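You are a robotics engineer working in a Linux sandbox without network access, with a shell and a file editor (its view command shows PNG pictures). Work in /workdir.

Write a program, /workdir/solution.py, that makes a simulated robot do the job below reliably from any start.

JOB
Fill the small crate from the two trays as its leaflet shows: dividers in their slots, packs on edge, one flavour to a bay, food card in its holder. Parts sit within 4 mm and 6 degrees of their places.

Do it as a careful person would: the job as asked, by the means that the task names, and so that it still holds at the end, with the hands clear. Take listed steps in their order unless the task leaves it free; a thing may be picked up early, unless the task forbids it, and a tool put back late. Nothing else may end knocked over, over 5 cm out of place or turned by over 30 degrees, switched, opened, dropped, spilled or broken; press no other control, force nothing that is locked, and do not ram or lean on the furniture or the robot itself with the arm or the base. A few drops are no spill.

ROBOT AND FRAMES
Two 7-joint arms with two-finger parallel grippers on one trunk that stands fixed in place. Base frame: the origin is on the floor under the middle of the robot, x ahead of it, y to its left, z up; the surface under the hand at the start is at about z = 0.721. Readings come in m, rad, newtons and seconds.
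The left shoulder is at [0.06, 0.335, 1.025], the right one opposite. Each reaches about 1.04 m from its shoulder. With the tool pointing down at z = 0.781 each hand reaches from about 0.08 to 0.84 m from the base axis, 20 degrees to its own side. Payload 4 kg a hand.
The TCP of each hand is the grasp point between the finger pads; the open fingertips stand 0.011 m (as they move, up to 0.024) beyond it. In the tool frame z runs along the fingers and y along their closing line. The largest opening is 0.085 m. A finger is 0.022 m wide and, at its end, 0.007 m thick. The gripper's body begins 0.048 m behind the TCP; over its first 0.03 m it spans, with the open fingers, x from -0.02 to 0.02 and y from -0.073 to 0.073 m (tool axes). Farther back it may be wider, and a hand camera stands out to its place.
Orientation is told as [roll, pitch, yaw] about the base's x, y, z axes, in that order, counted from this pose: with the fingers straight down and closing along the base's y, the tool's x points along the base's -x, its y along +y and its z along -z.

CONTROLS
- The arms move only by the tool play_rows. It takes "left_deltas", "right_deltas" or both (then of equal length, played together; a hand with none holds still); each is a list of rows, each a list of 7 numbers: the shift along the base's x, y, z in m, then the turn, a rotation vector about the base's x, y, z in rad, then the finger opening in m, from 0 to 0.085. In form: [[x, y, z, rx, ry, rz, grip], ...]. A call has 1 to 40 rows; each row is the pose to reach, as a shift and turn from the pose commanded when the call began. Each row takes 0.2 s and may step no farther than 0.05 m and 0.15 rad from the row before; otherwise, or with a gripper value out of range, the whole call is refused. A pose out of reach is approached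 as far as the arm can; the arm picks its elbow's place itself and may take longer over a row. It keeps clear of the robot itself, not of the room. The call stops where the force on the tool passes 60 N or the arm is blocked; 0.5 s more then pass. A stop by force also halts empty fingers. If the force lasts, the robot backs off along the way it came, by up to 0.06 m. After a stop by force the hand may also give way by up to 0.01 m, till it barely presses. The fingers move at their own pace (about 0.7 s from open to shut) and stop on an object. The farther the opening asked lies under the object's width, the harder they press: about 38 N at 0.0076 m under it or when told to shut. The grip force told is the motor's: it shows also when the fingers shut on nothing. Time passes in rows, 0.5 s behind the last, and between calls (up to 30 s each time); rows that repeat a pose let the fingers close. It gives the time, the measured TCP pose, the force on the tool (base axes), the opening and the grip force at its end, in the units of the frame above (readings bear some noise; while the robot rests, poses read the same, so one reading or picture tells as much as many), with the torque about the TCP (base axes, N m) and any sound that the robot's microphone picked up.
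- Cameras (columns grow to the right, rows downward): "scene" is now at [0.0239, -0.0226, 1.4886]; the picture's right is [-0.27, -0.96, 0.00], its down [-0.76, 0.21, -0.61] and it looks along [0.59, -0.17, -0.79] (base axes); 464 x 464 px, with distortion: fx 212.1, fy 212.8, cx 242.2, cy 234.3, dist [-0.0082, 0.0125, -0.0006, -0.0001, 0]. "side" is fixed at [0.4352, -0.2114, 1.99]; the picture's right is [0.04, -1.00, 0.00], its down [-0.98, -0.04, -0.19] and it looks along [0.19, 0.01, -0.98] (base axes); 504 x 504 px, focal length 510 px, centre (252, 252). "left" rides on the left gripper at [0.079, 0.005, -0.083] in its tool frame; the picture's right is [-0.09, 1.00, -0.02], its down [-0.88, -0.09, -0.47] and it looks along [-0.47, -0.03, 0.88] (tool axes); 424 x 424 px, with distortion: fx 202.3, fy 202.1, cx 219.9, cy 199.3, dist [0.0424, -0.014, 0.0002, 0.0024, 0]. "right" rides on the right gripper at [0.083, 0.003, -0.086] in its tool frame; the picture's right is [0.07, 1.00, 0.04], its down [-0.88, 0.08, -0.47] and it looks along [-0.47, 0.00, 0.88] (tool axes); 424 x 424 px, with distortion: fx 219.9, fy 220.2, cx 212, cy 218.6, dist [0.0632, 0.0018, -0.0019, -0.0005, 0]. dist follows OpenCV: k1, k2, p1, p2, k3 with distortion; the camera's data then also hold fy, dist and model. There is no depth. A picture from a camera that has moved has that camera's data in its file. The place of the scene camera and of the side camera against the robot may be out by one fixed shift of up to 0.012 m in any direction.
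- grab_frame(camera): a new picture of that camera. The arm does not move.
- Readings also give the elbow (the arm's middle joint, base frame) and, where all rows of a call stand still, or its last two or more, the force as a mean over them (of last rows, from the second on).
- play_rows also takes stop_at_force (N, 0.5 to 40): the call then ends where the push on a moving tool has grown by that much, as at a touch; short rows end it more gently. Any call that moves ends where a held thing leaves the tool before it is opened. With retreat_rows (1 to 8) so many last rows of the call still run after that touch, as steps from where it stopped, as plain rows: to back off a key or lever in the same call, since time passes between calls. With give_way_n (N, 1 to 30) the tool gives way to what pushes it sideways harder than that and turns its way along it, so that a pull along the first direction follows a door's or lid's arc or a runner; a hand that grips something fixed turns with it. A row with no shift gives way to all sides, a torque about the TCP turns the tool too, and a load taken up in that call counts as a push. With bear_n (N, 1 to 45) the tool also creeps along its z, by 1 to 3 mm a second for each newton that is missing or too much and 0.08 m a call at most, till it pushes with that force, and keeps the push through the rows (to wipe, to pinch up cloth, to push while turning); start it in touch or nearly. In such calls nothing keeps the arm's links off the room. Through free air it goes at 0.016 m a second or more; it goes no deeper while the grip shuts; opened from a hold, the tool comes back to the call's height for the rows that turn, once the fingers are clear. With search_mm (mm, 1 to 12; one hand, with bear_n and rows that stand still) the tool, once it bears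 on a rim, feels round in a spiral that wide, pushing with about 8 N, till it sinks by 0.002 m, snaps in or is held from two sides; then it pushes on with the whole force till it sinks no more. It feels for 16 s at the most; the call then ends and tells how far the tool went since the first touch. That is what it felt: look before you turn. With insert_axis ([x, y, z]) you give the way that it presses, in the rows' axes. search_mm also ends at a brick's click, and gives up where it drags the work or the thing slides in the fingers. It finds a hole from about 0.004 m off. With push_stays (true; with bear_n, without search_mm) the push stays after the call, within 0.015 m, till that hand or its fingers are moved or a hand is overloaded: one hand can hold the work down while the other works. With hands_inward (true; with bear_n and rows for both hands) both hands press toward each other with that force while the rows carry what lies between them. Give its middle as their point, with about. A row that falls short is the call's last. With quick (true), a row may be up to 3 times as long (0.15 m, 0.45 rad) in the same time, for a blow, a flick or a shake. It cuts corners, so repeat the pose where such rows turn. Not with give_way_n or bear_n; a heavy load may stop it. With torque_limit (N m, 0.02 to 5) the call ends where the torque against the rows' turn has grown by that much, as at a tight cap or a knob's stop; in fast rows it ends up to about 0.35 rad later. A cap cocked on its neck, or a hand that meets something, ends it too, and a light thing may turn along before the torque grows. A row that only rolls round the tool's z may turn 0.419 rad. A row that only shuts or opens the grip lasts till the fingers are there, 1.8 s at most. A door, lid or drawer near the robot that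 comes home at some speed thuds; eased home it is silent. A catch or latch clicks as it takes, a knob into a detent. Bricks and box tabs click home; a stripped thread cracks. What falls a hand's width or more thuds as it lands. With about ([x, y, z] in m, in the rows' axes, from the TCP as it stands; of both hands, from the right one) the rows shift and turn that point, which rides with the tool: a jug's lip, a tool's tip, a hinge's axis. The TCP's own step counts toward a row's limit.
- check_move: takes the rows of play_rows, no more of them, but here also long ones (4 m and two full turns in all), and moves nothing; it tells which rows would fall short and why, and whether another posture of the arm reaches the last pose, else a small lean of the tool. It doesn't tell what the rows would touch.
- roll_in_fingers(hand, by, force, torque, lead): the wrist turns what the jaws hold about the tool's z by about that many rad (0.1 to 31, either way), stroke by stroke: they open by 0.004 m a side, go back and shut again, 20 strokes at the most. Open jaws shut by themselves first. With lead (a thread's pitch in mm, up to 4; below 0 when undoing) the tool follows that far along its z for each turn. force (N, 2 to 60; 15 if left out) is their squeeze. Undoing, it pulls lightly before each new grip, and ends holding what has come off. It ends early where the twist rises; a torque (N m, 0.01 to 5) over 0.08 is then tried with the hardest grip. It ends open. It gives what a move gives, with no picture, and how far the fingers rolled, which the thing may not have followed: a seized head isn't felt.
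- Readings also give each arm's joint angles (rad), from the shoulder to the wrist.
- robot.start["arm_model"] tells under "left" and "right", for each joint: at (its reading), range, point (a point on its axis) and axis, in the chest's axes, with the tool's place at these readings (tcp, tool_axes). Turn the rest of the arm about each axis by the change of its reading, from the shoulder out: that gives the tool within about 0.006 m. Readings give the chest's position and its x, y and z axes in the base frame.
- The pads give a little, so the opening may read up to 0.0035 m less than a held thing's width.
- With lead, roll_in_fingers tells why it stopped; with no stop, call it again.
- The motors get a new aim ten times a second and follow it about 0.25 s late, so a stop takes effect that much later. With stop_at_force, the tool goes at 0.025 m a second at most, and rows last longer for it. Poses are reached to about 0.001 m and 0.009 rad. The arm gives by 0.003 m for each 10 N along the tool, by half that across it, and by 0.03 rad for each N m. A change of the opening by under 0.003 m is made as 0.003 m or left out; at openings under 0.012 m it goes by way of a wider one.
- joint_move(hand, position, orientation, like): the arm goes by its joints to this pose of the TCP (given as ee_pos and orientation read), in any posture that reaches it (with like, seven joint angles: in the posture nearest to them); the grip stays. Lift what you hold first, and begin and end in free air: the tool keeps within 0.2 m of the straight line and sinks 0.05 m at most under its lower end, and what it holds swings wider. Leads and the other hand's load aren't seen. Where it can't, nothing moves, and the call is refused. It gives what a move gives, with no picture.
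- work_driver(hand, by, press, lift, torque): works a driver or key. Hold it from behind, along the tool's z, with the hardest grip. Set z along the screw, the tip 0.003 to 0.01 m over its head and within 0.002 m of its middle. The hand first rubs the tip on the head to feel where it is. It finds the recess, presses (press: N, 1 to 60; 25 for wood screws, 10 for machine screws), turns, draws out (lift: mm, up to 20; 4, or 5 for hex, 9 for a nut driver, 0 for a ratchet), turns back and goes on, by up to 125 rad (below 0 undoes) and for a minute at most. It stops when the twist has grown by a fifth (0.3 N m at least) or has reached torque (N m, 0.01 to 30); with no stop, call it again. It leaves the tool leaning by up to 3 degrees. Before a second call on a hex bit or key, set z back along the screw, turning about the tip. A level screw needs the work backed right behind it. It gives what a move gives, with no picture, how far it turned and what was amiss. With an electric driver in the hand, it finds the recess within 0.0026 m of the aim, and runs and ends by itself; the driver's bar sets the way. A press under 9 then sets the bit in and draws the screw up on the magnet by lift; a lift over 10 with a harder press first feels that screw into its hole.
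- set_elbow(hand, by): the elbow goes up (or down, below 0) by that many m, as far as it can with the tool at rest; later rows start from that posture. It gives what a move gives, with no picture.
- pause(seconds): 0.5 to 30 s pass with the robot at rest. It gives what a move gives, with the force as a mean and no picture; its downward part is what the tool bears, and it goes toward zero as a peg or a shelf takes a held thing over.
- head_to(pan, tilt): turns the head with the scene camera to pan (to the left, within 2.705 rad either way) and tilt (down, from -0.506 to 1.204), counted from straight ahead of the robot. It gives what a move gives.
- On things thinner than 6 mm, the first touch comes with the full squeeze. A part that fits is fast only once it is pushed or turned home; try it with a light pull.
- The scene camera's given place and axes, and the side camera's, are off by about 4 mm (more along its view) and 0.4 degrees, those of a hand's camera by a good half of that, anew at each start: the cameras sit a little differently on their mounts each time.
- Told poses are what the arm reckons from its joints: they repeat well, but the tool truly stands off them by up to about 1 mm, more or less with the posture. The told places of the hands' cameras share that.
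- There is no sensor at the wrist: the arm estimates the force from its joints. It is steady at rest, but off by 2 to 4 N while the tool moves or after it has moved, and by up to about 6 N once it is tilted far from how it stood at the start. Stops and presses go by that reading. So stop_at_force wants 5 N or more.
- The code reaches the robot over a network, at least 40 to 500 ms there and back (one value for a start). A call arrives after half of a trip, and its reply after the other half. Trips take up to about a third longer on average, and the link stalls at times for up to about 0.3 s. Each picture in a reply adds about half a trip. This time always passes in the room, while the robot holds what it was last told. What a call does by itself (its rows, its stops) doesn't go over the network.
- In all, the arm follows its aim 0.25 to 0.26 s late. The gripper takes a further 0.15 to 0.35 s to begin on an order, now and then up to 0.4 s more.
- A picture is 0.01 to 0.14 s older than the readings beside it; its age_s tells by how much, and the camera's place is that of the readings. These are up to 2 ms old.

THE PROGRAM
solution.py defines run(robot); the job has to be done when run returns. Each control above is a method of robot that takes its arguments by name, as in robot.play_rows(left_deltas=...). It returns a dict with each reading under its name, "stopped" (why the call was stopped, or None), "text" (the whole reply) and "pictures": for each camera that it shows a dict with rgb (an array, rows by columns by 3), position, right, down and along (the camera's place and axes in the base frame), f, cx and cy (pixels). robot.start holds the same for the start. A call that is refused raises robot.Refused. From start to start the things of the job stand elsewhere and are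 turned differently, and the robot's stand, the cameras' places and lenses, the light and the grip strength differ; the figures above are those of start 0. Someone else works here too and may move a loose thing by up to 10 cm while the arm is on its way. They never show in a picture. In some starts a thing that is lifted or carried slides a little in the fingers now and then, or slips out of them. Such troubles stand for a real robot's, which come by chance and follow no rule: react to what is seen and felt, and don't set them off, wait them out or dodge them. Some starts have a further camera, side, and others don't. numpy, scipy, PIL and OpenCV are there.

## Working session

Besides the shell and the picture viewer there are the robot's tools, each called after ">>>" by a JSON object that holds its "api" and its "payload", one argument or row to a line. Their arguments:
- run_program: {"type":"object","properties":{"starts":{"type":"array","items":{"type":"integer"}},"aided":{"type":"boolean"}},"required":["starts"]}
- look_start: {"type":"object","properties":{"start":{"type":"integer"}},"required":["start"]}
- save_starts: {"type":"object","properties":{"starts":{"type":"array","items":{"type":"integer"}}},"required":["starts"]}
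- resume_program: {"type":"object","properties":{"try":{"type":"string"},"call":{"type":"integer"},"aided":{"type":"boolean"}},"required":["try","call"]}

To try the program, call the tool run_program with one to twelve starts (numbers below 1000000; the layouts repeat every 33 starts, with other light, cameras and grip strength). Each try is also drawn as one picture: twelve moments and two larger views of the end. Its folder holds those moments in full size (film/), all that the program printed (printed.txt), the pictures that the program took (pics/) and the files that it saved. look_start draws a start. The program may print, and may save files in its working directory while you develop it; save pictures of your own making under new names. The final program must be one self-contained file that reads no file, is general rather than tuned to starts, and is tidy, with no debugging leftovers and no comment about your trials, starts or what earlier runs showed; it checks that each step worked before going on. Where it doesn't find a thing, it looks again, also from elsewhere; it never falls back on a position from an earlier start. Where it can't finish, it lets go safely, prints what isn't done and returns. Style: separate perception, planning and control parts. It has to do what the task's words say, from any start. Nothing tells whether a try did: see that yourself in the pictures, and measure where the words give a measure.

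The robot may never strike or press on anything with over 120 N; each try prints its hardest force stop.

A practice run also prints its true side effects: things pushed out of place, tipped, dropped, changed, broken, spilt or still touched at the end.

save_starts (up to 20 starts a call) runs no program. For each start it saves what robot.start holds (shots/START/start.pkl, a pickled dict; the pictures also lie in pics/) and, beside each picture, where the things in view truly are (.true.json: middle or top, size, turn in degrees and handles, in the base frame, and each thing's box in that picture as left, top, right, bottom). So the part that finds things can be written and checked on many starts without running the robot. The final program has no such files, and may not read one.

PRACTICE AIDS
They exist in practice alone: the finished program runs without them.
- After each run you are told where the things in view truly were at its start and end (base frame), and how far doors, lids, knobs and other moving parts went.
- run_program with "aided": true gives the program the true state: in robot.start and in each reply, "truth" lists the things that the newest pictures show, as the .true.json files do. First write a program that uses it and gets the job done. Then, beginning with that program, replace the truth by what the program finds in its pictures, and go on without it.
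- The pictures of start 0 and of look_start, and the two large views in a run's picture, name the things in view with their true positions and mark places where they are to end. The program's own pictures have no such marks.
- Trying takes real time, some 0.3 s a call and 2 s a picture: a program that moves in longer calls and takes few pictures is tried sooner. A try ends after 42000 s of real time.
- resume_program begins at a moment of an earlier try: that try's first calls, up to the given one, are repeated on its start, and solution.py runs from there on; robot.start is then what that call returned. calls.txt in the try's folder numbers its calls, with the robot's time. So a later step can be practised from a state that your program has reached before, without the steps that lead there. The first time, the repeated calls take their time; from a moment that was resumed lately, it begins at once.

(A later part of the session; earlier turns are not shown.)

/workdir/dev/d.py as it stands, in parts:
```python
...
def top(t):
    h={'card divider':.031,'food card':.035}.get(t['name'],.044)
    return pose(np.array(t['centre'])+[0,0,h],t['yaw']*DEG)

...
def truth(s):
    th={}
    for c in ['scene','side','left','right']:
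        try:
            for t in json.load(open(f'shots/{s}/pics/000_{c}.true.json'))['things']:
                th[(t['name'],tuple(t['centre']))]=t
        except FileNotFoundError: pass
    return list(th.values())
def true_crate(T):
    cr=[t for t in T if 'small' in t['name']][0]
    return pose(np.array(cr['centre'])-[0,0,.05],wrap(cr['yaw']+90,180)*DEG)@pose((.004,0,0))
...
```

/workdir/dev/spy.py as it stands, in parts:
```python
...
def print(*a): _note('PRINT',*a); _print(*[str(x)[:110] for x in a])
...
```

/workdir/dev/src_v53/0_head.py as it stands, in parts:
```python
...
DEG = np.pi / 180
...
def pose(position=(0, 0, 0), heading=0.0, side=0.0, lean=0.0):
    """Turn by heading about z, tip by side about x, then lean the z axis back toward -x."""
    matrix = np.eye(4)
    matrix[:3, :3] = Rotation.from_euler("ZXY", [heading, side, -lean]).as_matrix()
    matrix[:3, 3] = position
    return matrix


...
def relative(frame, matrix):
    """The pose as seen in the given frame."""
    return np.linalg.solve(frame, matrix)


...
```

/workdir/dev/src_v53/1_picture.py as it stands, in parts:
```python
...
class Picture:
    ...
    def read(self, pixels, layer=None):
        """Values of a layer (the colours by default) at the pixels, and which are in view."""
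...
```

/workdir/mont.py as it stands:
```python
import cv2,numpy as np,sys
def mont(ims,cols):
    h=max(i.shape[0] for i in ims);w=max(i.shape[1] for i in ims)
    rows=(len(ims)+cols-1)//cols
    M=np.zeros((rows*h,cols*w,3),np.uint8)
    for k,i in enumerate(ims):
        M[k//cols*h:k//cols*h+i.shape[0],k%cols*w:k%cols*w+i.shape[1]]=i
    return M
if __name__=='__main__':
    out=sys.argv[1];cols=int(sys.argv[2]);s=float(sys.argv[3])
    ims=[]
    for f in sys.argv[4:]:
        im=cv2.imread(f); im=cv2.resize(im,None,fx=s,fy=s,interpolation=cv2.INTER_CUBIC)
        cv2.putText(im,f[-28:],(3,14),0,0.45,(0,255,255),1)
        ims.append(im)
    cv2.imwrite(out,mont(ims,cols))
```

```bash
cd /workdir && cat src/2_parts* src/4_reach* dev/t_gap.py; cat dev/vv.py dev/ed.py dev/n.sh dev/mkt.sh dev/spy.py
```

```text
# ======================================================================================
# Perception: packs, dividers and the card
# ======================================================================================

PACK_GAPS, DIVIDER_GAPS = (0.16, 0.017), (0.1, 0.03)

# The print on a pack's top edge: the flavour's name between two rows of diamonds and two zigzags.
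# The shades are 1 where the ink is lighter than the wrapper and -1 where it is darker.
DIAMONDS_X, DIAMOND_PITCH, DIAMOND_HALF = 0.0547, 0.0094, 0.0032
ZIGZAG_X = 0.0817
PRINT_HALF = np.array([0.084, 0.007])
Label = namedtuple("Label", "length height offset shade diamond_shade")
LABELS = {"strawberry": Label(0.0655, 0.0058, 0.0003, -1, 1),
          "pandan": Label(0.0570, 0.0093, -0.0006, -1, 1),
          "vanilla": Label(0.0586, 0.0098, -0.0007, -1, -1),
          "chocolate": Label(0.0652, 0.0070, -0.0001, 1, 1),
          "orange": Label(0.0586, 0.0089, 0.0001, -1, 1)}
PLAINLY_SEEN = 0.5
SeenPack = namedtuple("SeenPack", "score top flavour")


def keep_best(found, gaps):
    """Of overlapping finds, each beginning with its score and its pose, the best ones."""
    kept = []
    for find in sorted(found, key=lambda find: -find[0]):
        if all(apart(find[1], other[1], gaps) for other in kept):
            kept.append(find)
    return kept


def lettering(flavour, xs, ys):
    """The ink of the flavour's name at the points of a grid on the pack's top edge."""
    label, ink = LABELS[flavour], np.zeros((160, 960), np.uint8)
    cv2.putText(ink, flavour.upper(), (40, 120), cv2.FONT_HERSHEY_SIMPLEX, 4, 255, 12)
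    left, top, width, height = cv2.boundingRect(ink)
    soft = cv2.GaussianBlur(ink / np.float32(255), (0, 0), 0.0007 * height / label.height)
    pixels = grid(left + width * (0.5 + (xs - label.offset) / label.length),
                  top + height * (0.5 - ys / label.height))[..., :2] - 0.5
    return cv2.remap(soft, pixels.astype(np.float32), None, cv2.INTER_LINEAR)


def pack_print(flavour, xs, ys):
    """The shade of the print at the points of a grid on the pack's top edge."""
    x, y = np.meshgrid(abs(xs), abs(ys), indexing="ij")
    nearest = np.round((x - DIAMONDS_X) / DIAMOND_PITCH).clip(-1, 1) * DIAMOND_PITCH + DIAMONDS_X
    diamonds = np.clip((DIAMOND_HALF - abs(x - nearest) - y) / 0.002 + 0.5, 0, 1)
    teeth = ZIGZAG_X - 0.0047 + abs(wrap(y, 0.0065))
    zigzag = np.clip(np.minimum(x - teeth, ZIGZAG_X - x) / 0.0015 + 0.5, 0, 1)
    label = LABELS[flavour]
    return label.shade * lettering(flavour, xs, ys) + label.diamond_shade * diamonds - zigzag


def print_detail(grey, seen, step):
    """What changes along a grid's x within a diamond's pitch, all brought to the same contrast.

    This drops long glints and shadows, and lets faint print count as much as bold print.
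    """
    def window(length, width):
        return int(width / step) | 1, int(length / step) | 1

    grey, pitch, around = np.float32(grey), window(DIAMOND_PITCH, 0), window(0.024, 0.008)
    seen = cv2.erode(np.float32(seen), np.ones(pitch[::-1], np.uint8))
    detail = (grey - cv2.blur(grey, pitch)) * seen
    energy = cv2.blur(detail ** 2, around) / (cv2.blur(seen, around) + 0.01)
    return detail / np.sqrt(energy + 0.012 ** 2), seen


def print_in(pictures, points, step):
    """The mean detail that the pictures show at a grid of points, and where any shows it."""
    details, seen = np.sum([print_detail(*picture.sample(points, picture.grey), step)
                            for picture in pictures], 0)
    return details / seen.clip(1), seen.clip(0, 1)


@cache
def print_models(flavour, step):
    """The detail of a flavour's print, either way round."""
    shade = 0.25 * pack_print(flavour, *(span(half, step) for half in PRINT_HALF))
    model = print_detail(shade, np.ones(shade.shape), step)[0]
    return model, model[::-1, ::-1].copy()


def print_score(correlate, detail, seen, model):
    """How well the detail agrees with the part of the model that is in view; 1 at best."""
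    return correlate(detail, model) / np.maximum(correlate(seen, model ** 2),
                                                 0.7 * (model ** 2).sum())


def find_packs(pictures, frame, reach, turn):
    """The packs whose top edges lie near the frame's level plane, best first."""
    def correlate(image, kernel):
        return cv2.matchTemplate(image, kernel, cv2.TM_CCORR)

    step, found = 0.001, []
    points = grid(*(span(half, step) for half in PRINT_HALF + reach))
    for angle in span(turn, 2 * DEG):
        turned = frame @ pose(heading=angle)
        detail, seen = print_in(pictures, apply(turned, points), step)
        for flavour in FLAVOURS:
            score = np.max([print_score(correlate, detail, seen, model)
                            for model in print_models(flavour, step)], 0)
            peaks = score >= cv2.dilate(score, np.ones((9, 9), np.uint8)).clip(PLAINLY_SEEN)
            for index in np.argwhere(peaks):
                shift = (index - np.array(score.shape) // 2) * step
                found.append(SeenPack(score[tuple(index)], turned @ pose((*shift, 0)), flavour))
    return keep_best(found, PACK_GAPS)


def fit_pack(pictures, top, flavour, spreads):
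    """The pack that fits best nearby.

    The spreads tell how far x, y, z (in mm), heading and lean (in degrees) are likely to be off.
    """
    step, spreads = 0.0007, np.array(spreads)
    points = grid(*(span(half, step) for half in PRINT_HALF))

    def moved(values):
        change = values * (spreads > 0) * (0.001, 0.001, 0.001, DEG, DEG)
        return top @ pose(change[:3], change[3], 0, change[4])

    def score(values):
        detail, seen = print_in(pictures, apply(moved(values), points), step)
        return max(print_score(np.vdot, detail, seen, model)
                   for model in print_models(flavour, step))

    def cost(values):
        return 0.01 * np.square(values / spreads.clip(1)).sum() - score(values)

    def refined(first):
        return minimize(cost, first, method="Nelder-Mead", options=dict(
            initial_simplex=np.r_[[first], first + 0.7 * np.eye(5)], xatol=0.05, fatol=1e-3)).x

    coarse = product(*(span(2 * spread * (spread > 2), 1.5) for spread in spreads))
    best = min(map(refined, sorted(map(np.array, coarse), key=cost)[:3]), key=cost)
    return SeenPack(score(best), moved(best), flavour)


ON_THE_LEVEL, AT_ANY_HEIGHT, IN_THE_FINGERS = (2, 2, 0, 2, 0), (2, 2, 5, 2, 0), (2, 1, 7, 1, 3)


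def white_of(pictures):
    """The colour cast of a camera, from the bright, pale pixels of its pictures."""
    pixels = np.concatenate([p.rgb[::4, ::4][p.clear[::4, ::4] > 0] for p in pictures])
    pale = pixels[(pixels.min(1) > 0.68 * pixels.max(1)) & (pixels.max(1) < 250)]
    white = np.median(pale[pale[:, 1] >= np.median(pale[:, 1])], 0)
    return white / white[1]


def hue_of(colours, white):
    level = np.log(np.asarray(colours) / white + 10)
    return level[..., [0, 2]] - level[..., [1]]


def card_tint(colours, white, shape):
    """How far the colours are those of a divider's board, or of the yellow card: 0 to 1."""
    red, blue = np.moveaxis(hue_of(colours, white), -1, 0)
    pale, full = (0.10, 0.22) if shape is CARD else (0.04, 0.12)
    return np.clip((-blue - pale) / (full - pale), 0, 1) * (red > -0.1) * (red < 0.35)


def strip_evidence(picture, frame, xs, ys, shape):
    """For each point: whether a lit, thin edge runs through it, its tint, and if it is in view."""
    inside, outside = shape.thickness / 2 - 0.0010, shape.thickness / 2 + 0.0014
    points = apply(frame, grid(xs, ys))
    samples = [picture.sample(points + frame[:3, 1] * offset)
               for offset in (-inside, inside, -outside, outside)]
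    colours = uniform_filter1d(np.stack([colour for colour, _ in samples]), 3, 1)
    seen = np.all([visible for _, visible in samples], 0)
    levels = np.log(colours + 10)
    steps = levels[:2] - levels[2:]
    uneven = np.sqrt(((levels[0] - levels[1]) ** 2).mean(-1))
    edges = np.sqrt((steps ** 2).mean(-1)).min(0) - 0.4 * uneven
    lit = steps[..., :2].mean(-1).max(0) > 0.03
    tint = card_tint(colours[:2].mean(0), picture.white, shape)
    return np.tanh(edges.clip(0) / 0.12) * lit * seen, tint, seen


def strip_map(pictures, frame, xs, ys, shape):
    """How well the pictures agree that a thin part's top edge runs through each point."""
    edges, tints, seen = map(np.array, zip(*(strip_evidence(picture, frame, xs, ys, shape)
                                             for picture in pictures)))
    agreement = np.sqrt(edges).sum(0) / seen.sum(0).clip(min(2, len(pictures)))
    return np.where(seen, tints, 1).min(0) * agreement ** 2


def find_strips(pictures, frame, reach, turn, shape, threshold):
    """Scores and poses of thin top edges near the frame's level plane; their ends are rough."""
    step = 0.002
    xs, ys = span(reach[0] + shape.length / 2, step), span(reach[1], 0.0005)
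    found = []
    for angle in span(turn, 0.6 * DEG):
        turned = frame @ pose(heading=angle)
        score = uniform_filter1d(strip_map(pictures, turned, xs, ys, shape),
                                 int(shape.length / step) | 1, 0, mode="constant")
        score[abs(xs) > reach[0] + step / 2] = 0
        peaks = (score > threshold) & (score >= cv2.dilate(score, np.ones((1, 9), np.uint8)))
        found += [(score[i, j], turned @ pose((xs[i], ys[j], 0)))
                  for i, j in np.argwhere(peaks) if i % 8 == len(xs) // 2 % 8]
    return keep_best(found, (0.05, 0.008))


def find_dividers_across(picture, level):
    """Scores and poses of the dividers that span the crate, whose frame is raised to their tops."""
    found = []
    for y in BAYS_Y:
        for score, top in find_strips([picture], level @ pose((0, y, 0)), (0, 0.04), 24 * DEG,
                                      DIVIDER, 0.35):
            local = relative(level, top)
            found.append((score, top @ pose((-local[0, 3] / local[0, 0], 0, 0))))
    return [(score, top) for score, top in keep_best(found, DIVIDER_GAPS)
            if not apart(top, level, RIM_INNER)]


def centre_strip(pictures, top, shape, reach):
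    """Shift a thin part along its length to where both its upright ends show, and score it."""
    shifts = span(reach, 0.0005)
    strength = np.ones(len(shifts))
    for end in (-shape.length / 2, shape.length / 2):
        sums, counts = np.zeros((2, len(shifts)))
        for picture in pictures:
            face = np.sign(relative(top, picture.camera)[1, 3]) * shape.thickness / 2
            points = grid(shifts + end, np.arange(0, -0.03, -0.002), face)[..., (0, 2, 1)]
            (before, seen), (after, seen_too) = (picture.sample(apply(top, points + (step, 0, 0)))
                                                 for step in (-0.0015, 0.0015))
            change = np.linalg.norm(np.log((after + 10) / (before + 10)), axis=-1)
            whole = (seen & seen_too).all(1)
            sums += np.tanh(change / 0.5).mean(1) * whole
            counts += whole
        strength *= sums / np.maximum(counts, 1) + 0.05
    top = top @ pose((shifts[strength.argmax()], 0, 0))
    body = strip_map(pictures, top, span(shape.length / 2, 0.002), span(0.001, 0.0005), shape)
    return body.max(1).mean() * np.sqrt(strength.max()), top


def find_thin_parts(pictures, frame, reach, turn, shape):
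    """Scores and poses of the dividers or cards near the frame's level plane, best first."""
    found = [centre_strip(pictures, top, shape, 0.04)
             for _, top in find_strips(pictures, frame, reach, turn, shape, 0.3)]
    return keep_best(found, (0.95 * shape.length, 0.008))


def strip_ends_there(picture, top, shape):
    """Whether a thin part's top edge breaks off about where this pose has its far end."""
    past_end = np.arange(-0.022, 0.008, 0.001)
    edge = strip_map([picture], facing(top, picture.hand), shape.length / 2 + past_end,
                     span(0.001, 0.0005), shape)
    edge, before = uniform_filter1d(edge.max(1), 3), past_end < -0.008
    return edge[before].mean() - edge[~before].min() > 0.25


def strip_end_costs(picture, top, shape, shifts):
    """For each shift along its length: how ill the far end of a thin part's top edge fits."""
    xs = shape.length / 2 + np.arange(shifts[0] - 0.02, shifts[-1] + 0.006, shifts[1] - shifts[0])
    known = xs < shape.length / 2 + shifts[0]
    flank = shape.thickness / 2 + 0.002

    def levels(y):
        colours = picture.sample(apply(top, grid(xs, (y - flank, y, y + flank))))[0]
        level = np.log(colours + 15)
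        return np.moveaxis(level - 0.6 * level.mean(-1, keepdims=True), 1, 0)

    def yellowness(y):
        left, middle, right = levels(y)[:, known]
        return (2 * middle - left - right).mean(0) @ (1, 1, -1.5)

    left, middle, right = levels(max(span(0.002, 0.00025), key=yellowness))
    own = np.linalg.norm(middle - np.median(middle[known], 0), axis=1)
    behind = np.min([np.linalg.norm(middle - left * share - right * (1 - share), axis=1)
                     for share in np.linspace(0, 1, 5)], 0)
    costs = np.cumsum(own - behind)
    return np.interp(shape.length / 2 + shifts, xs + (xs[1] - xs[0]) / 2, costs)


def rigid_fit(before, after):
    """The level motion that takes the ends of the first top edges nearest to the second's."""
    ends = [(0.08, 0, 0), (-0.08, 0, 0)]
    old, new = (np.concatenate([apply(top, ends)[:, :2] for top in tops])
                for tops in (before, map(facing, after, before)))
    turn = np.angle(np.vdot((old - old.mean(0)) @ (1, 1j), (new - new.mean(0)) @ (1, 1j)))
    return pose((*new.mean(0), 0), turn) @ pose((*-old.mean(0), 0))


# ======================================================================================
# Planning: reach and views
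# ======================================================================================

def wrist_of(hand):
    return hand[:3, 3] + hand[:3, 2] * HAND_LENGTH


def reachable(arm, hand, crate=None, margin=0.006):
    """Whether the arm, elbow up, holds this hand pose within its joints' ranges."""
    wrist = wrist_of(hand)
    line = wrist - SHOULDERS[arm]
    length = np.linalg.norm(line)
    if not 0.30 < length < UPPER_ARM + FOREARM - margin:
        return False
    if crate is not None and not inside_workspace(apply(np.linalg.inv(crate), wrist)):
        return False
    line = line / length
    up = np.array([0, 0, 1.0]) - line * line[2]
    along = (UPPER_ARM ** 2 - FOREARM ** 2 + length ** 2) / (2 * length)
    rise = np.sqrt(max(UPPER_ARM ** 2 - along ** 2, 0))
    forearm = (line * (length - along) - up / np.linalg.norm(up) * rise) / FOREARM
    x, y, z = forearm @ hand[:3, :3]
    bend, roll = np.arccos(np.clip(-z, -1, 1)), np.arctan2(y, x)
    return 20 * DEG < bend < 110 * DEG and abs(roll) < 140 * DEG


def inside_workspace(point):
    """The room over the rack, the trays and the crate, for a wrist (crate's frame)."""
    return point[0] < 0.14 and -0.50 < point[1] < 0.62


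def view_pose(arm, target, heading, standoff, lean, crate):
    """A hand pose whose camera sees the target, tipped no more than the arm's reach asks."""
    away = (target - SHOULDERS[arm]) * (1, 1, 0)
    axis = np.cross(away / np.linalg.norm(away), (0, 0, 1))
    for tip in np.arange(0, 56, 2) * DEG:
        hand = pose(target, heading, lean=lean)
        hand[:3, :3] = Rotation.from_rotvec(axis * tip).as_matrix() @ hand[:3, :3]
        hand = hand @ pose((-0.04, 0, standoff))
        hand[2, 3] = max(hand[2, 3], target[2] + 0.06)
        if reachable(arm, hand, crate, margin=0.015):
            return hand
    return None


def sighting_poses(arm, hover, picture, crate):
    """Hand poses level with the hovering one that show a long and a short side of the rim.

    The picture tells what the gripper and its load hide. The nearest poses come first.
    """
    points = apply(crate, grid(np.linspace(-0.12, 0, 7), span(0.2, 0.02))).reshape(-1, 3)
    for shift in sorted((points - hover[:3, 3]) * (1, 1, 0), key=np.linalg.norm):
        hand = shifted(hover, shift)
        if (reachable(arm, hand, margin=0.002)
                and RIM.in_view(picture, picture.hand @ relative(hand, crate)).min() >= 52):
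            yield hand


def parking_pose(arm):
    """Out of the other arm's way, with the upper arm well off the upright, where it may flip."""
    return pose((0.35, SHOULDERS[arm][1] * 1.5, 1.0), lean=-15 * DEG)




def run(robot):
    arms = Arms(robot); bench = Bench(robot, arms)
    bench.find_crate(); S=[s for s in bench.seek(RACK_VIEWS, bench.racked_parts, 5) if s.shape is DIVIDER and relative(bench.crate.frame,s.top)[1,3]<0]
    arm=arms.use('right')
    for s in S:
        other=[o for o in S if o is not s][0]
        hold=Hold('right',10*DEG,0); way=Way(0,0,0,0)
        arm.travel(stations(s.top,DIVIDER,hold,way,bench.crate.frame).above,arms.height,.016)
        top=bench.locate(arm.look(),s); at=stations(top,DIVIDER,hold,way,bench.crate.frame); out=['gap %.1f'%(relative(top,other.top)[1,3]*1e3)]
        for o in (.016,.014,.012,.010,.008):
            arm.open_afresh(o); ok=arm.move(at.above,raised(at.astride,.018),step=.005) and arm.move(raised(at.astride,-.008),step=.0015,stop_at_force=7)
            out.append('%.1f:%s%.1f/%.0f'%(arm.width*1e3,'' if ok else '!',-relative(top,arm.hand)[2,3]*1e3,arm.reply['right_contact_force'][2])); arm.move(at.above,step=.012)
        print(*out)
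exec(open('dev/d.py').read())
def entry(run,i):
    d=pickle.load(open(f'runs/{run}/log{i//50:02d}.pkl','rb'))[i%50]
    q=d['p']; q['clear']=np.unpackbits(q['clear']).reshape(q['rgb'].shape[:2]); d['p']=mk(q); return d
def runname(r): return r if '_' in r else sorted(glob.glob(f'runs/*_start{r}/log00.pkl'))[-1][5:-10]
if sys.argv[0].endswith('vv.py'):
    s=float(sys.argv[2]); ims=[]
    for a in sys.argv[3:]:
        r,I=a.split(':')
        for i in I.split(','):
            im=cv2.resize(show(entry(runname(r),int(i))['p'].rgb,.8),None,fx=s,fy=s,interpolation=cv2.INTER_CUBIC); cv2.putText(im,r+':'+i,(3,14),0,.5,(0,255,255),1); ims.append(im)
    if os.path.exists('v/a.png'): os.remove('v/a.png')
    cv2.imwrite('v/a.png',mont(ims,int(sys.argv[1])))
def sub(f,a,b):
    s=open(f).read(); assert s.count(a)==1,(f,a,s.count(a)); open(f,'w').write(s.replace(a,b))
def between(f,a,b,new):
    s=open(f).read(); i=s.index(a); j=s.index(b,i+1) if b else len(s); open(f,'w').write(s[:i]+new+s[j:])
#!/bin/sh
sed 's/|-\?0.0 -\?0.0 -\?0.0//; s/ 0.0 -0.0 t0//; s/\[ *-\?0\. *-\?0\. *-\?0\. *-\?0\.\]/./g; s/-0\.0\b/0/g; s/\b0\.0\b/0/g; s/stopped in //; s/the force on the tool changed by as much as[ a-z]*/FORCE/; s/the held thing left the tool; the commanded p[a-z]*/SLIP/; s/  */ /g'| cut -c1-150
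#!/bin/sh
cd /workdir; cat src/*.py $1 > solution.py; python -c "import solution"


# ---- development logging ----
import pickle as _pk, traceback as _tb, time as _time
_LOG=[]; _STATE={}
def _un(p):
    d={k:v for k,v in p.__dict__.items() if k!='grey'}; d['rgb']=d['rgb'].astype(np.uint8); d['clear']=np.packbits(d['clear']>.5); return d
def _v(m): return '%.1f %.1f %.1f|%.1f %.1f %.1f'%(*(m[:3,3]*1e3),*(angles_of(m)/DEG))
def _note(*a): _STATE['f'].write(' '.join(str(x) for x in a)+'\n'); _STATE['f'].flush()
def _ttop(t):
    h={'card divider':.031,'food card':.035}.get(t['name'],.044)
    return pose(np.array(t['centre'])+[0,0,h],t['yaw']*DEG)
def _true(top):
    T=[t for t in _STATE.get('truth') or [] if 'crate' not in t['name']]
    if not T: return ''
    t=min(T,key=lambda t:distance(_ttop(t),top))
    if distance(_ttop(t),top)>.02: return ''
    return ' TRUE %s %s t%s'%(t['name'][:4],_v(relative(top,facing(_ttop(t),top))),t.get('tilt'))
class _Spy:
    def __init__(s,r): s._r=r; s.start=r.start; s.Refused=r.Refused; s.n=0
    def __getattr__(s,k):
        f=getattr(s._r,k)
        def g(**kw):
            r=f(**kw); s.n+=1; _STATE['call']=s.n
            if 'time' in r: _STATE['time']=r['time']
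            if r.get('truth'): _STATE['truth']=r['truth']
            if k=='joint_move': _note('  JOINT_MOVE',s.n,kw['hand'],r['stopped'],r[kw['hand']+'_joint angles'])
            if k=='play_rows':
                _STATE.setdefault('J',[]).append(r['left_joint angles']+r['right_joint angles'])
                h='left' if 'left_deltas' in kw else 'right'
                odd=[l for l in r['text'].split('\n') if any(w in l for w in('reach','sound','thud','left the','slid'))]
                if r['stopped'] or odd: _note('  !',s.n,h,'t',r['time'],(r['stopped'] or '')[:75],[o[:90] for o in odd if o!=r['stopped']],r[h+'_contact_force'],'tip',(apply(np.linalg.inv(_STATE['bench'].crate.frame),r[h+'_ee_pos'])*1e3).round())
            return r
        return g
def _wrap(cls,name,after):
    f=getattr(cls,name)
    def g(self,*a,**k):
        r=f(self,*a,**k); after(self,r,*a,**k); return r
    setattr(cls,name,g)
def _look(self,p):
    b=_STATE.get('bench'); p.index=len(_LOG)
    _LOG.append(dict(p=_un(p),arm=self.name,time=_STATE.get('time'),call=_STATE['call'],truth=_STATE.get('truth'),crate=b.crate.frame.copy(),width=self.width,squeeze=self.squeeze,tag=_STATE.get('tag')))
_wrap(Arm,'look',_look)
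def _bench(s,r,*a):
    _STATE.update(bench=s)
    for p in s.places[:_DONE]: p.holds=p.wants
_wrap(Bench,'__init__',_bench)
_wrap(Rim,'calibrate',lambda s,r,*a:_note('calib share %.2f'%r[2]))
def _survey(s,r,*a,**k):
    _note('survey t',_STATE['time'],'crate',_v(s.crate.frame),*[np.r_[a.mount[:3]*1e3,a.mount[3:]/DEG].round(1) for a in s.arms.arms.values()])
    for sp in s.stock: _note('   ',sp.holds,_v(relative(s.crate.frame,sp.top)),_true(sp.top))
_wrap(Bench,'survey',_survey)
def _handler(s,r,b,t):
    _STATE['tag']=(t.source.holds,t.hold.lean,t.source.top.copy(),t.target.top.copy())
    _note('T call',_STATE['call'],'t',_STATE['time'],t.source.holds,t.hold.arm,'lean',round(t.hold.lean/DEG),*(['ahead',round(t.hold.ahead*1e3)] if t.hold.ahead else []),np.round(np.array(t.pick)/DEG),np.round(np.array(t.place)/DEG),(relative(b.crate.frame,t.source.top)[:2,3]*1e3).round(),'>',(relative(b.crate.frame,t.target.top)[:2,3]*1e3).round())
_wrap(Handler,'__init__',_handler)
def _flav(p,r,sp):
    k=sp.holds or sp.wants
    return ' s%.2f'%fit_pack([p],r,k,ON_THE_LEVEL).score if k in FLAVOURS else ''
def _locate(s,r,p,sp):
    _LOG[p.index].setdefault('spots',[]).append((sp.holds or sp.wants,sp.top.copy()))
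    _note('  locate #%d'%p.index,sp.name or '','NONE' if r is None else _v(relative(sp.top,facing(r,sp.top)))+_flav(p,r,sp)+_true(r))
_wrap(Bench,'locate',_locate)
_mh=Handler.measure_held
def _measure(s,p):
    x=''
    if s.shape is PACK:
        sc,t,_=fit_pack([p],p.hand@s.held,s.kind,IN_THE_FINGERS); x=_v(relative(p.hand@s.grasp,t))+' sc %.2f'%sc
    try: _mh(s,p)
    finally: _note('  held #%d'%p.index,x or _v(relative(s.grasp,s.held)),'w %.1f f %.0f'%(s.arm.width*1e3,s.arm.squeeze)+_true(s.arm.hand@s.grasp))
Handler.measure_held=_measure
_fc=Bench.follow_crate
def _follow(s,p,*a):
    c=s.crate.frame; r=_fc(s,p,*a); _note('  crate #%d'%p.index,r,_v(relative(c,s.crate.frame)),*RIM.support(p,s.crate.frame)); return r
Bench.follow_crate=_follow
def _moved(s,r,*t,**k):
    if r: _STATE.setdefault('err',[]).append((distance(s.hand,t[-1])*1e3,np.linalg.norm(turn_between(s.hand,t[-1]))/DEG,k.get('step',.036)))
_wrap(Arm,'move',_moved)
_wrap(Arm,'set_opening',lambda s,r,o:.017<o<.0195 and abs(o*1e3%1-.15)<.01 and _note('  grip %.1f: %.1f/%.1f'%(o*1e3,s.width*1e3,s.squeeze),'' if r else 'STOP'))
_print=print
def print(*a): _note('PRINT',*a); _print(*[str(x)[:110] for x in a])
_run=run
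def run(robot):
    _STATE['f']=open('notes.txt','w'); _STATE['call']=0
    try: _run(_Spy(robot))
    except Exception: _note(_tb.format_exc()); _print(_tb.format_exc()[-200:])
    e=np.array(_STATE['err']); J=np.array(_STATE['J']).reshape(-1,7); _note('joints',J.min(0).round(1),J.max(0).round(1))
    _note('end t',_STATE.get('time'),'cpu',_time.process_time(),'err',[(k,np.percentile(e[e[:,2]==k,:2],[50,100],axis=0).round(2).ravel().tolist()) for k in (.005,.036) if (e[:,2]==k).any()])
    for i in range(0,len(_LOG),50): _pk.dump(_LOG[i:i+50],open('log%02d.pkl'%(i//50),'wb'))
```

```bash
cd /workdir && cat runs/053_start712/printed.txt | head -20; python - <<'E'
import cv2,glob,numpy as np,os
fs=sorted(glob.glob('runs/053_start712/pics/*.png'))
fs=[f for f in fs if 300<=int(os.path.basename(f).split('_')[0])<=335]
print([os.path.basename(f) for f in fs])
ims=[]
for f in fs[-6:]:
    im=cv2.resize(cv2.imread(f),(560,560),interpolation=cv2.INTER_CUBIC); cv2.putText(im,os.path.basename(f),(3,14),0,.5,(0,255,255),1); ims.append(im)
while len(ims)<6: ims.append(ims[0]*0)
cv2.imwrite('v/a.png',np.vstack([np.hstack(ims[:3]),np.hstack(ims[3:])]))
E
sed -n 305,330p runs/053_start712/calls.txt | cut -c1-220
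```

```text
divider 3: the divider slipped out while lowering
pandan pack 3: the pack slipped out while lifting
pandan pack 3: the pack is not to be seen where it stood
pandan pack 3: no such part is seen within reach
pandan pack 3: no such part is seen within reach
pandan pack 3: no such part is seen within reach
pandan pack 3: no such part is seen within reach
Stopped: pandan pack 3 could not be placed
Not in place: pandan pack 3, vanilla pack 1, vanilla pack 2, vanilla pack 3, chocolate pack 1, chocolate pack 2, chocolate pack 3, orange pack 1, orange pack 2, orange pack 3, food card.
['306_left.png', '309_left.png', '312_left.png', '316_left.png', '327_left.png', '331_scene.png', '333_left.png', '335_left.png']
305 777.1 s play_rows
306 777.3 s grab_frame
307 782.0 s play_rows
308 782.3 s grab_frame
309 785.2 s play_rows
310 785.4 s grab_frame
311 787.8 s play_rows
312 787.9 s grab_frame
313 798.7 s play_rows
314 798.9 s grab_frame
315 800.9 s play_rows
316 801.1 s grab_frame
317 805.7 s play_rows
318 811.4 s play_rows
319 811.6 s grab_frame
320 813.4 s play_rows
321 813.6 s grab_frame
322 818.0 s play_rows
323 818.2 s grab_frame
324 820.4 s play_rows
325 820.5 s grab_frame
326 824.9 s play_rows
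327 825.0 s grab_frame
328 830.2 s play_rows
329 834.3 s play_rows
330 834.5 s grab_frame
```

View /workdir/v/a.png

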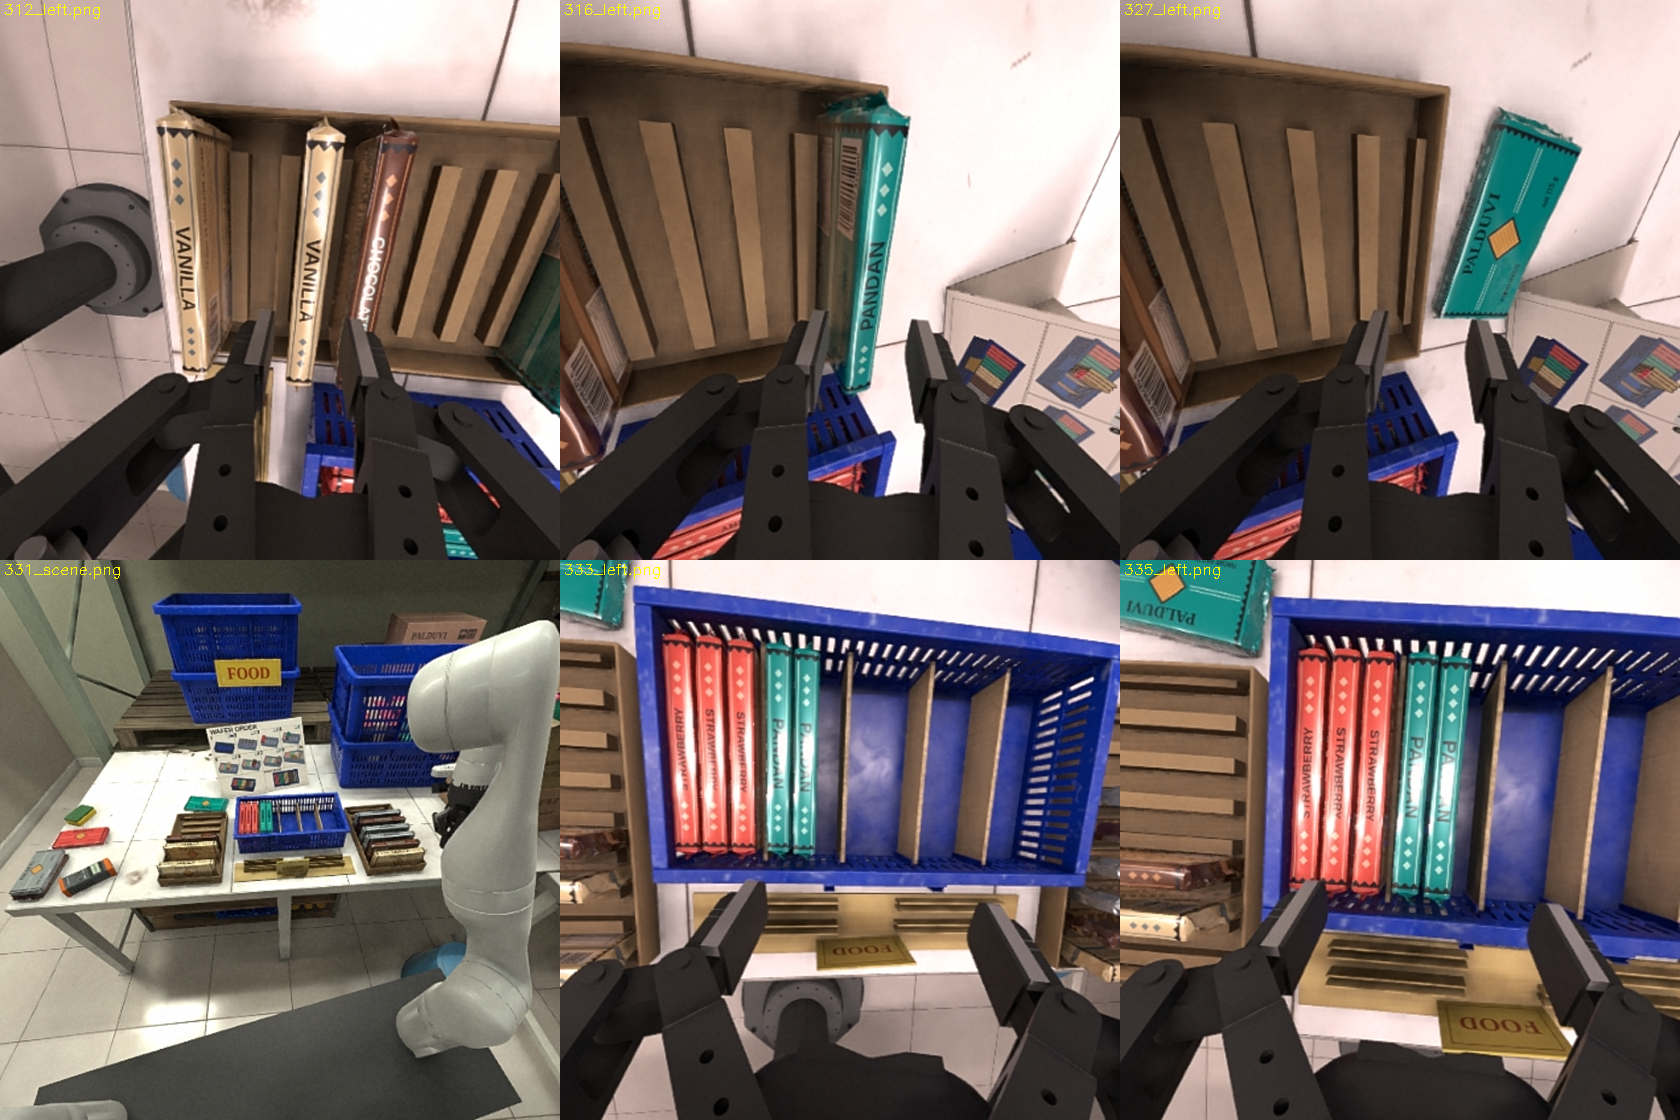

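```bash
cd /workdir && cat dev/d.py | head -40; python - <<'E'
exec(open('dev/d.py').read())
S=sorted(int(os.path.basename(p)) for p in glob.glob('shots/*') if os.path.basename(p).isdigit())
print(len(S),S[-5:])
rows={}
for s in S:
    try: T=truth(s)
    except Exception as e: continue
    D=[t for t in T if t['name'] in('card divider','food card')]
    out=[]
    for i,a in enumerate(D):
        A=pose(a['centre'],a['yaw']*DEG)
        for j,b in enumerate(D):
            if i==j: continue
            B=pose(b['centre'],b['yaw']*DEG); r=relative(B,A)[:2,3]*1e3
            L=98.5 if b['name']=='card divider' else 55
            if abs(r[0])<L+25 and abs(r[1])<40: out.append('%s/%s %.0f(%.0f)'%(a['name'][0],b['name'][0],abs(r[1]),abs(r[0])-L))
    rows.setdefault(s%33,[]).append(' '.join(sorted(out)))
for k in sorted(rows): print(k,rows[k][0], '' if len(set(rows[k]))==1 else '| var %d'%len(set(rows[k])))
E
```

```text
import sys,pickle,time,glob,os; sys.path.insert(0,'.')
exec(''.join(open(f).read() for f in sorted(glob.glob('src/*.py'))))
from mont import mont
np.set_printoptions(precision=2,suppress=True,linewidth=170)
def mk(d):
    p=Picture.__new__(Picture); p.__dict__.update(d); p.rgb=p.rgb.astype(np.float32); p.clear=p.clear.astype(np.float32); p.white=d['tone'][0] if 'tone' in d else d['white']; return p
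def un(p):
    d={k:v for k,v in p.__dict__.items() if k!='grey'}; d['rgb']=d['rgb'].astype(np.uint8); d['clear']=d['clear'].astype(np.uint8); return d
def show(im,g=0.7): return (np.clip(im/255.,0,1)**g*255).astype(np.uint8)[:,:,::-1].copy()
def surveys():
    for f in sorted(glob.glob('v/cal_*.pkl')):
        crate,out,T=pickle.load(open(f,'rb')); yield f[6:-4],crate,[(t,mk(d)) for t,d in out],T
def top(t):
    h={'card divider':.031,'food card':.035}.get(t['name'],.044)
    return pose(np.array(t['centre'])+[0,0,h],t['yaw']*DEG)

import json
def truth(s):
    th={}
    for c in ['scene','side','left','right']:
        try:
            for t in json.load(open(f'shots/{s}/pics/000_{c}.true.json'))['things']:
                th[(t['name'],tuple(t['centre']))]=t
        except FileNotFoundError: pass
    return list(th.values())
def true_crate(T):
    cr=[t for t in T if 'small' in t['name']][0]
    return pose(np.array(cr['centre'])-[0,0,.05],wrap(cr['yaw']+90,180)*DEG)@pose((.004,0,0))
def load(run):
    L=sum((pickle.load(open(f,'rb')) for f in sorted(glob.glob(f'runs/{run}/log*.pkl'))),[])
    for d in L:
        q=d['p']; q['clear']=np.unpackbits(q['clear']).reshape(q['rgb'].shape[:2]); d['p']=mk(q)
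    return L
def calibrated(L):
    for h in SIDES:
        last=[d['p'] for d in L if d['arm']==h and d['tag']]
        if last:
            m=relative(last[0].told,last[0].camera)
            for d in L:
                if d['arm']==h and not d['tag']: d['p'].camera=d['p'].told@m; d['p'].white=last[0].white
33 [28, 29, 30, 31, 32]
0 c/c 30(-98) c/c 30(-98) c/c 30(-98) c/c 30(-98) f/c 36(-10) 
1 c/c 29(-98) c/c 29(-98) c/c 29(-98) c/c 29(-98) f/c 28(9) f/c 29(10) 
2 c/c 29(-98) c/c 29(-98) c/c 29(-98) c/c 29(-98) f/c 28(10) f/c 29(10) 
3 c/c 29(-98) c/c 29(-98) c/c 30(-98) c/c 30(-98) f/c 28(10) f/c 29(9) 
4 c/c 29(-98) c/c 29(-98) c/c 30(-98) c/c 30(-98) f/c 29(10) f/c 30(10) 
5 c/c 29(-98) c/c 29(-98) c/c 29(-98) c/c 29(-98) f/c 35(13) f/c 37(5) 
6 c/c 28(-98) c/c 28(-98) c/c 29(-98) c/c 29(-98) f/c 29(10) f/c 30(9) 
7 c/c 28(-98) c/c 28(-98) c/c 29(-98) c/c 29(-98) f/c 29(9) f/c 29(9) 
8 c/c 29(-98) c/c 29(-98) c/c 29(-98) c/c 29(-98) f/c 20(11) f/c 21(8) 
9 c/c 29(-98) c/c 29(-98) c/c 29(-98) c/c 29(-98) f/c 29(10) f/c 30(9) 
10 c/c 29(-97) c/c 29(-97) c/c 29(-98) c/c 29(-98) f/c 28(10) f/c 30(10) 
11 c/c 29(-98) c/c 29(-98) c/c 30(-88) c/c 30(-88) f/c 20(17) f/c 30(9) 
12 c/c 29(-98) c/c 29(-98) c/c 30(-98) c/c 30(-98) f/c 14(20) f/c 16(-2) 
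13 c/c 29(-98) c/c 29(-98) c/c 29(-98) c/c 29(-98) f/c 18(14) f/c 19(6) 
14 c/c 28(-98) c/c 28(-98) c/c 29(-98) c/c 29(-98) f/c 28(9) f/c 30(9) 
15 c/c 18(-93) c/c 18(-93) c/c 29(-98) c/c 29(-98) f/c 29(9) f/c 30(9) 
16 c/c 29(-98) c/c 29(-98) c/c 29(-98) c/c 29(-98) f/c 28(9) f/c 29(9) 
17 c/c 29(-98) c/c 29(-98) f/c 19(2) f/c 28(10) 
18 c/c 29(-98) c/c 29(-98) c/c 29(-98) c/c 29(-98) f/c 28(9) f/c 29(9) 
19 c/c 28(-98) c/c 28(-98) c/c 28(-98) c/c 28(-98) f/c 21(-0) f/c 21(19) 
20 c/c 29(-98) c/c 29(-98) c/c 29(-98) c/c 29(-98) f/c 29(10) f/c 30(9) 
21 c/c 28(-98) c/c 28(-98) c/c 28(-98) c/c 28(-98) f/c 38(16) f/c 38(4) 
22 c/c 29(-98) c/c 29(-98) c/c 29(-98) c/c 29(-98) f/c 28(10) f/c 29(10) 
23 c/c 29(-98) c/c 29(-98) c/c 29(-98) c/c 29(-98) f/c 28(9) f/c 29(9) 
24 c/c 29(-98) c/c 29(-98) c/c 29(-98) c/c 29(-98) f/c 29(9) f/c 29(9) 
25 c/c 29(-98) c/c 29(-98) c/c 29(-98) c/c 29(-98) f/c 28(10) f/c 29(10) 
26 c/c 28(-98) c/c 28(-98) f/c 17(-0) f/c 37(13) 
27 c/c 29(-98) c/c 29(-98) c/c 29(-98) c/c 29(-98) f/c 28(10) f/c 29(10) 
28 c/c 29(-98) c/c 29(-98) c/c 29(-98) c/c 29(-98) f/c 29(9) f/c 29(9) 
29 c/c 28(-98) c/c 28(-98) c/c 29(-98) c/c 29(-98) f/c 28(9) f/c 29(9) 
30 c/c 28(-98) c/c 28(-98) c/c 29(-98) c/c 29(-98) f/c 28(9) f/c 29(9) 
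31 c/c 29(-98) c/c 29(-98) c/c 29(-98) c/c 29(-98) f/c 28(9) f/c 30(9) 
32 c/c 28(-98) c/c 28(-98) c/c 29(-98) c/c 29(-98) f/c 20(12) f/c 20(7) 
```

```bash
cd /workdir && cat runs/054_start708/printed.txt | head; python - <<'E'
import cv2,glob,numpy as np,os
fs=sorted(glob.glob('runs/054_start708/pics/*.png'))[-2:]
fl=sorted(glob.glob('runs/054_start708/film/*.png'))
print([os.path.basename(f) for f in fs],len(fl))
ims=[]
for f in fs:
    im=cv2.resize(cv2.imread(f),(800,800),interpolation=cv2.INTER_CUBIC); cv2.putText(im,os.path.basename(f),(3,14),0,.5,(0,255,255),1); ims.append(im)
cv2.imwrite('v/a.png',np.hstack(ims))
exec(open('dev/d.py').read())
for s in (15,17,26):
  T=truth(s); C=true_crate(T)
  for t in T:
    if t['name'] in('card divider','food card'): print(s,t['name'],(relative(C,top(t))[:3,3]*1e3).round(1),t['yaw'],t.get('tilt'))
E
```

```text
gap 18.7 15.8:!4.4/3 14.0:!4.7/3 11.9:!4.7/3 10.1:22.9/2 7.9:22.7/1
gap -18.9 15.8:!4.2/1 14.0:!4.4/4 11.9:!4.5/3 10.1:!4.4/2 7.9:22.7/1
['059_right.png', '094_right.png'] 12
15 card divider [-160.5  108.3   68. ] -87.0 0
15 card divider [-171.6 -102.4   68. ] 92.0 0
15 card divider [-189.6  107.9   68. ] -87.0 0
15 card divider [-189.9 -107.4   68. ] 93.0 0
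15 food card [-219.3    0.3   76. ] 93.0 0
17 card divider [-162.   106.4   68. ] -76.0 0
17 card divider [-160.1 -109.5   68. ] 104.0 0
17 card divider [-190.8  106.4   68. ] -76.0 0
17 card divider [-201.8 -103.2   68. ] 103.0 0
17 food card [-218.9   -2.1   76. ] 104.0 0
26 card divider [-170.6  114.7   68. ] 100.0 0
26 card divider [-171.2 -101.5   68. ] 100.0 0
26 card divider [-199.1  114.6   68. ] 100.0 0
26 card divider [-218.8  -95.1   68. ] 100.0 0
26 food card [-235.9    3.3   76. ] 100.0 0
```

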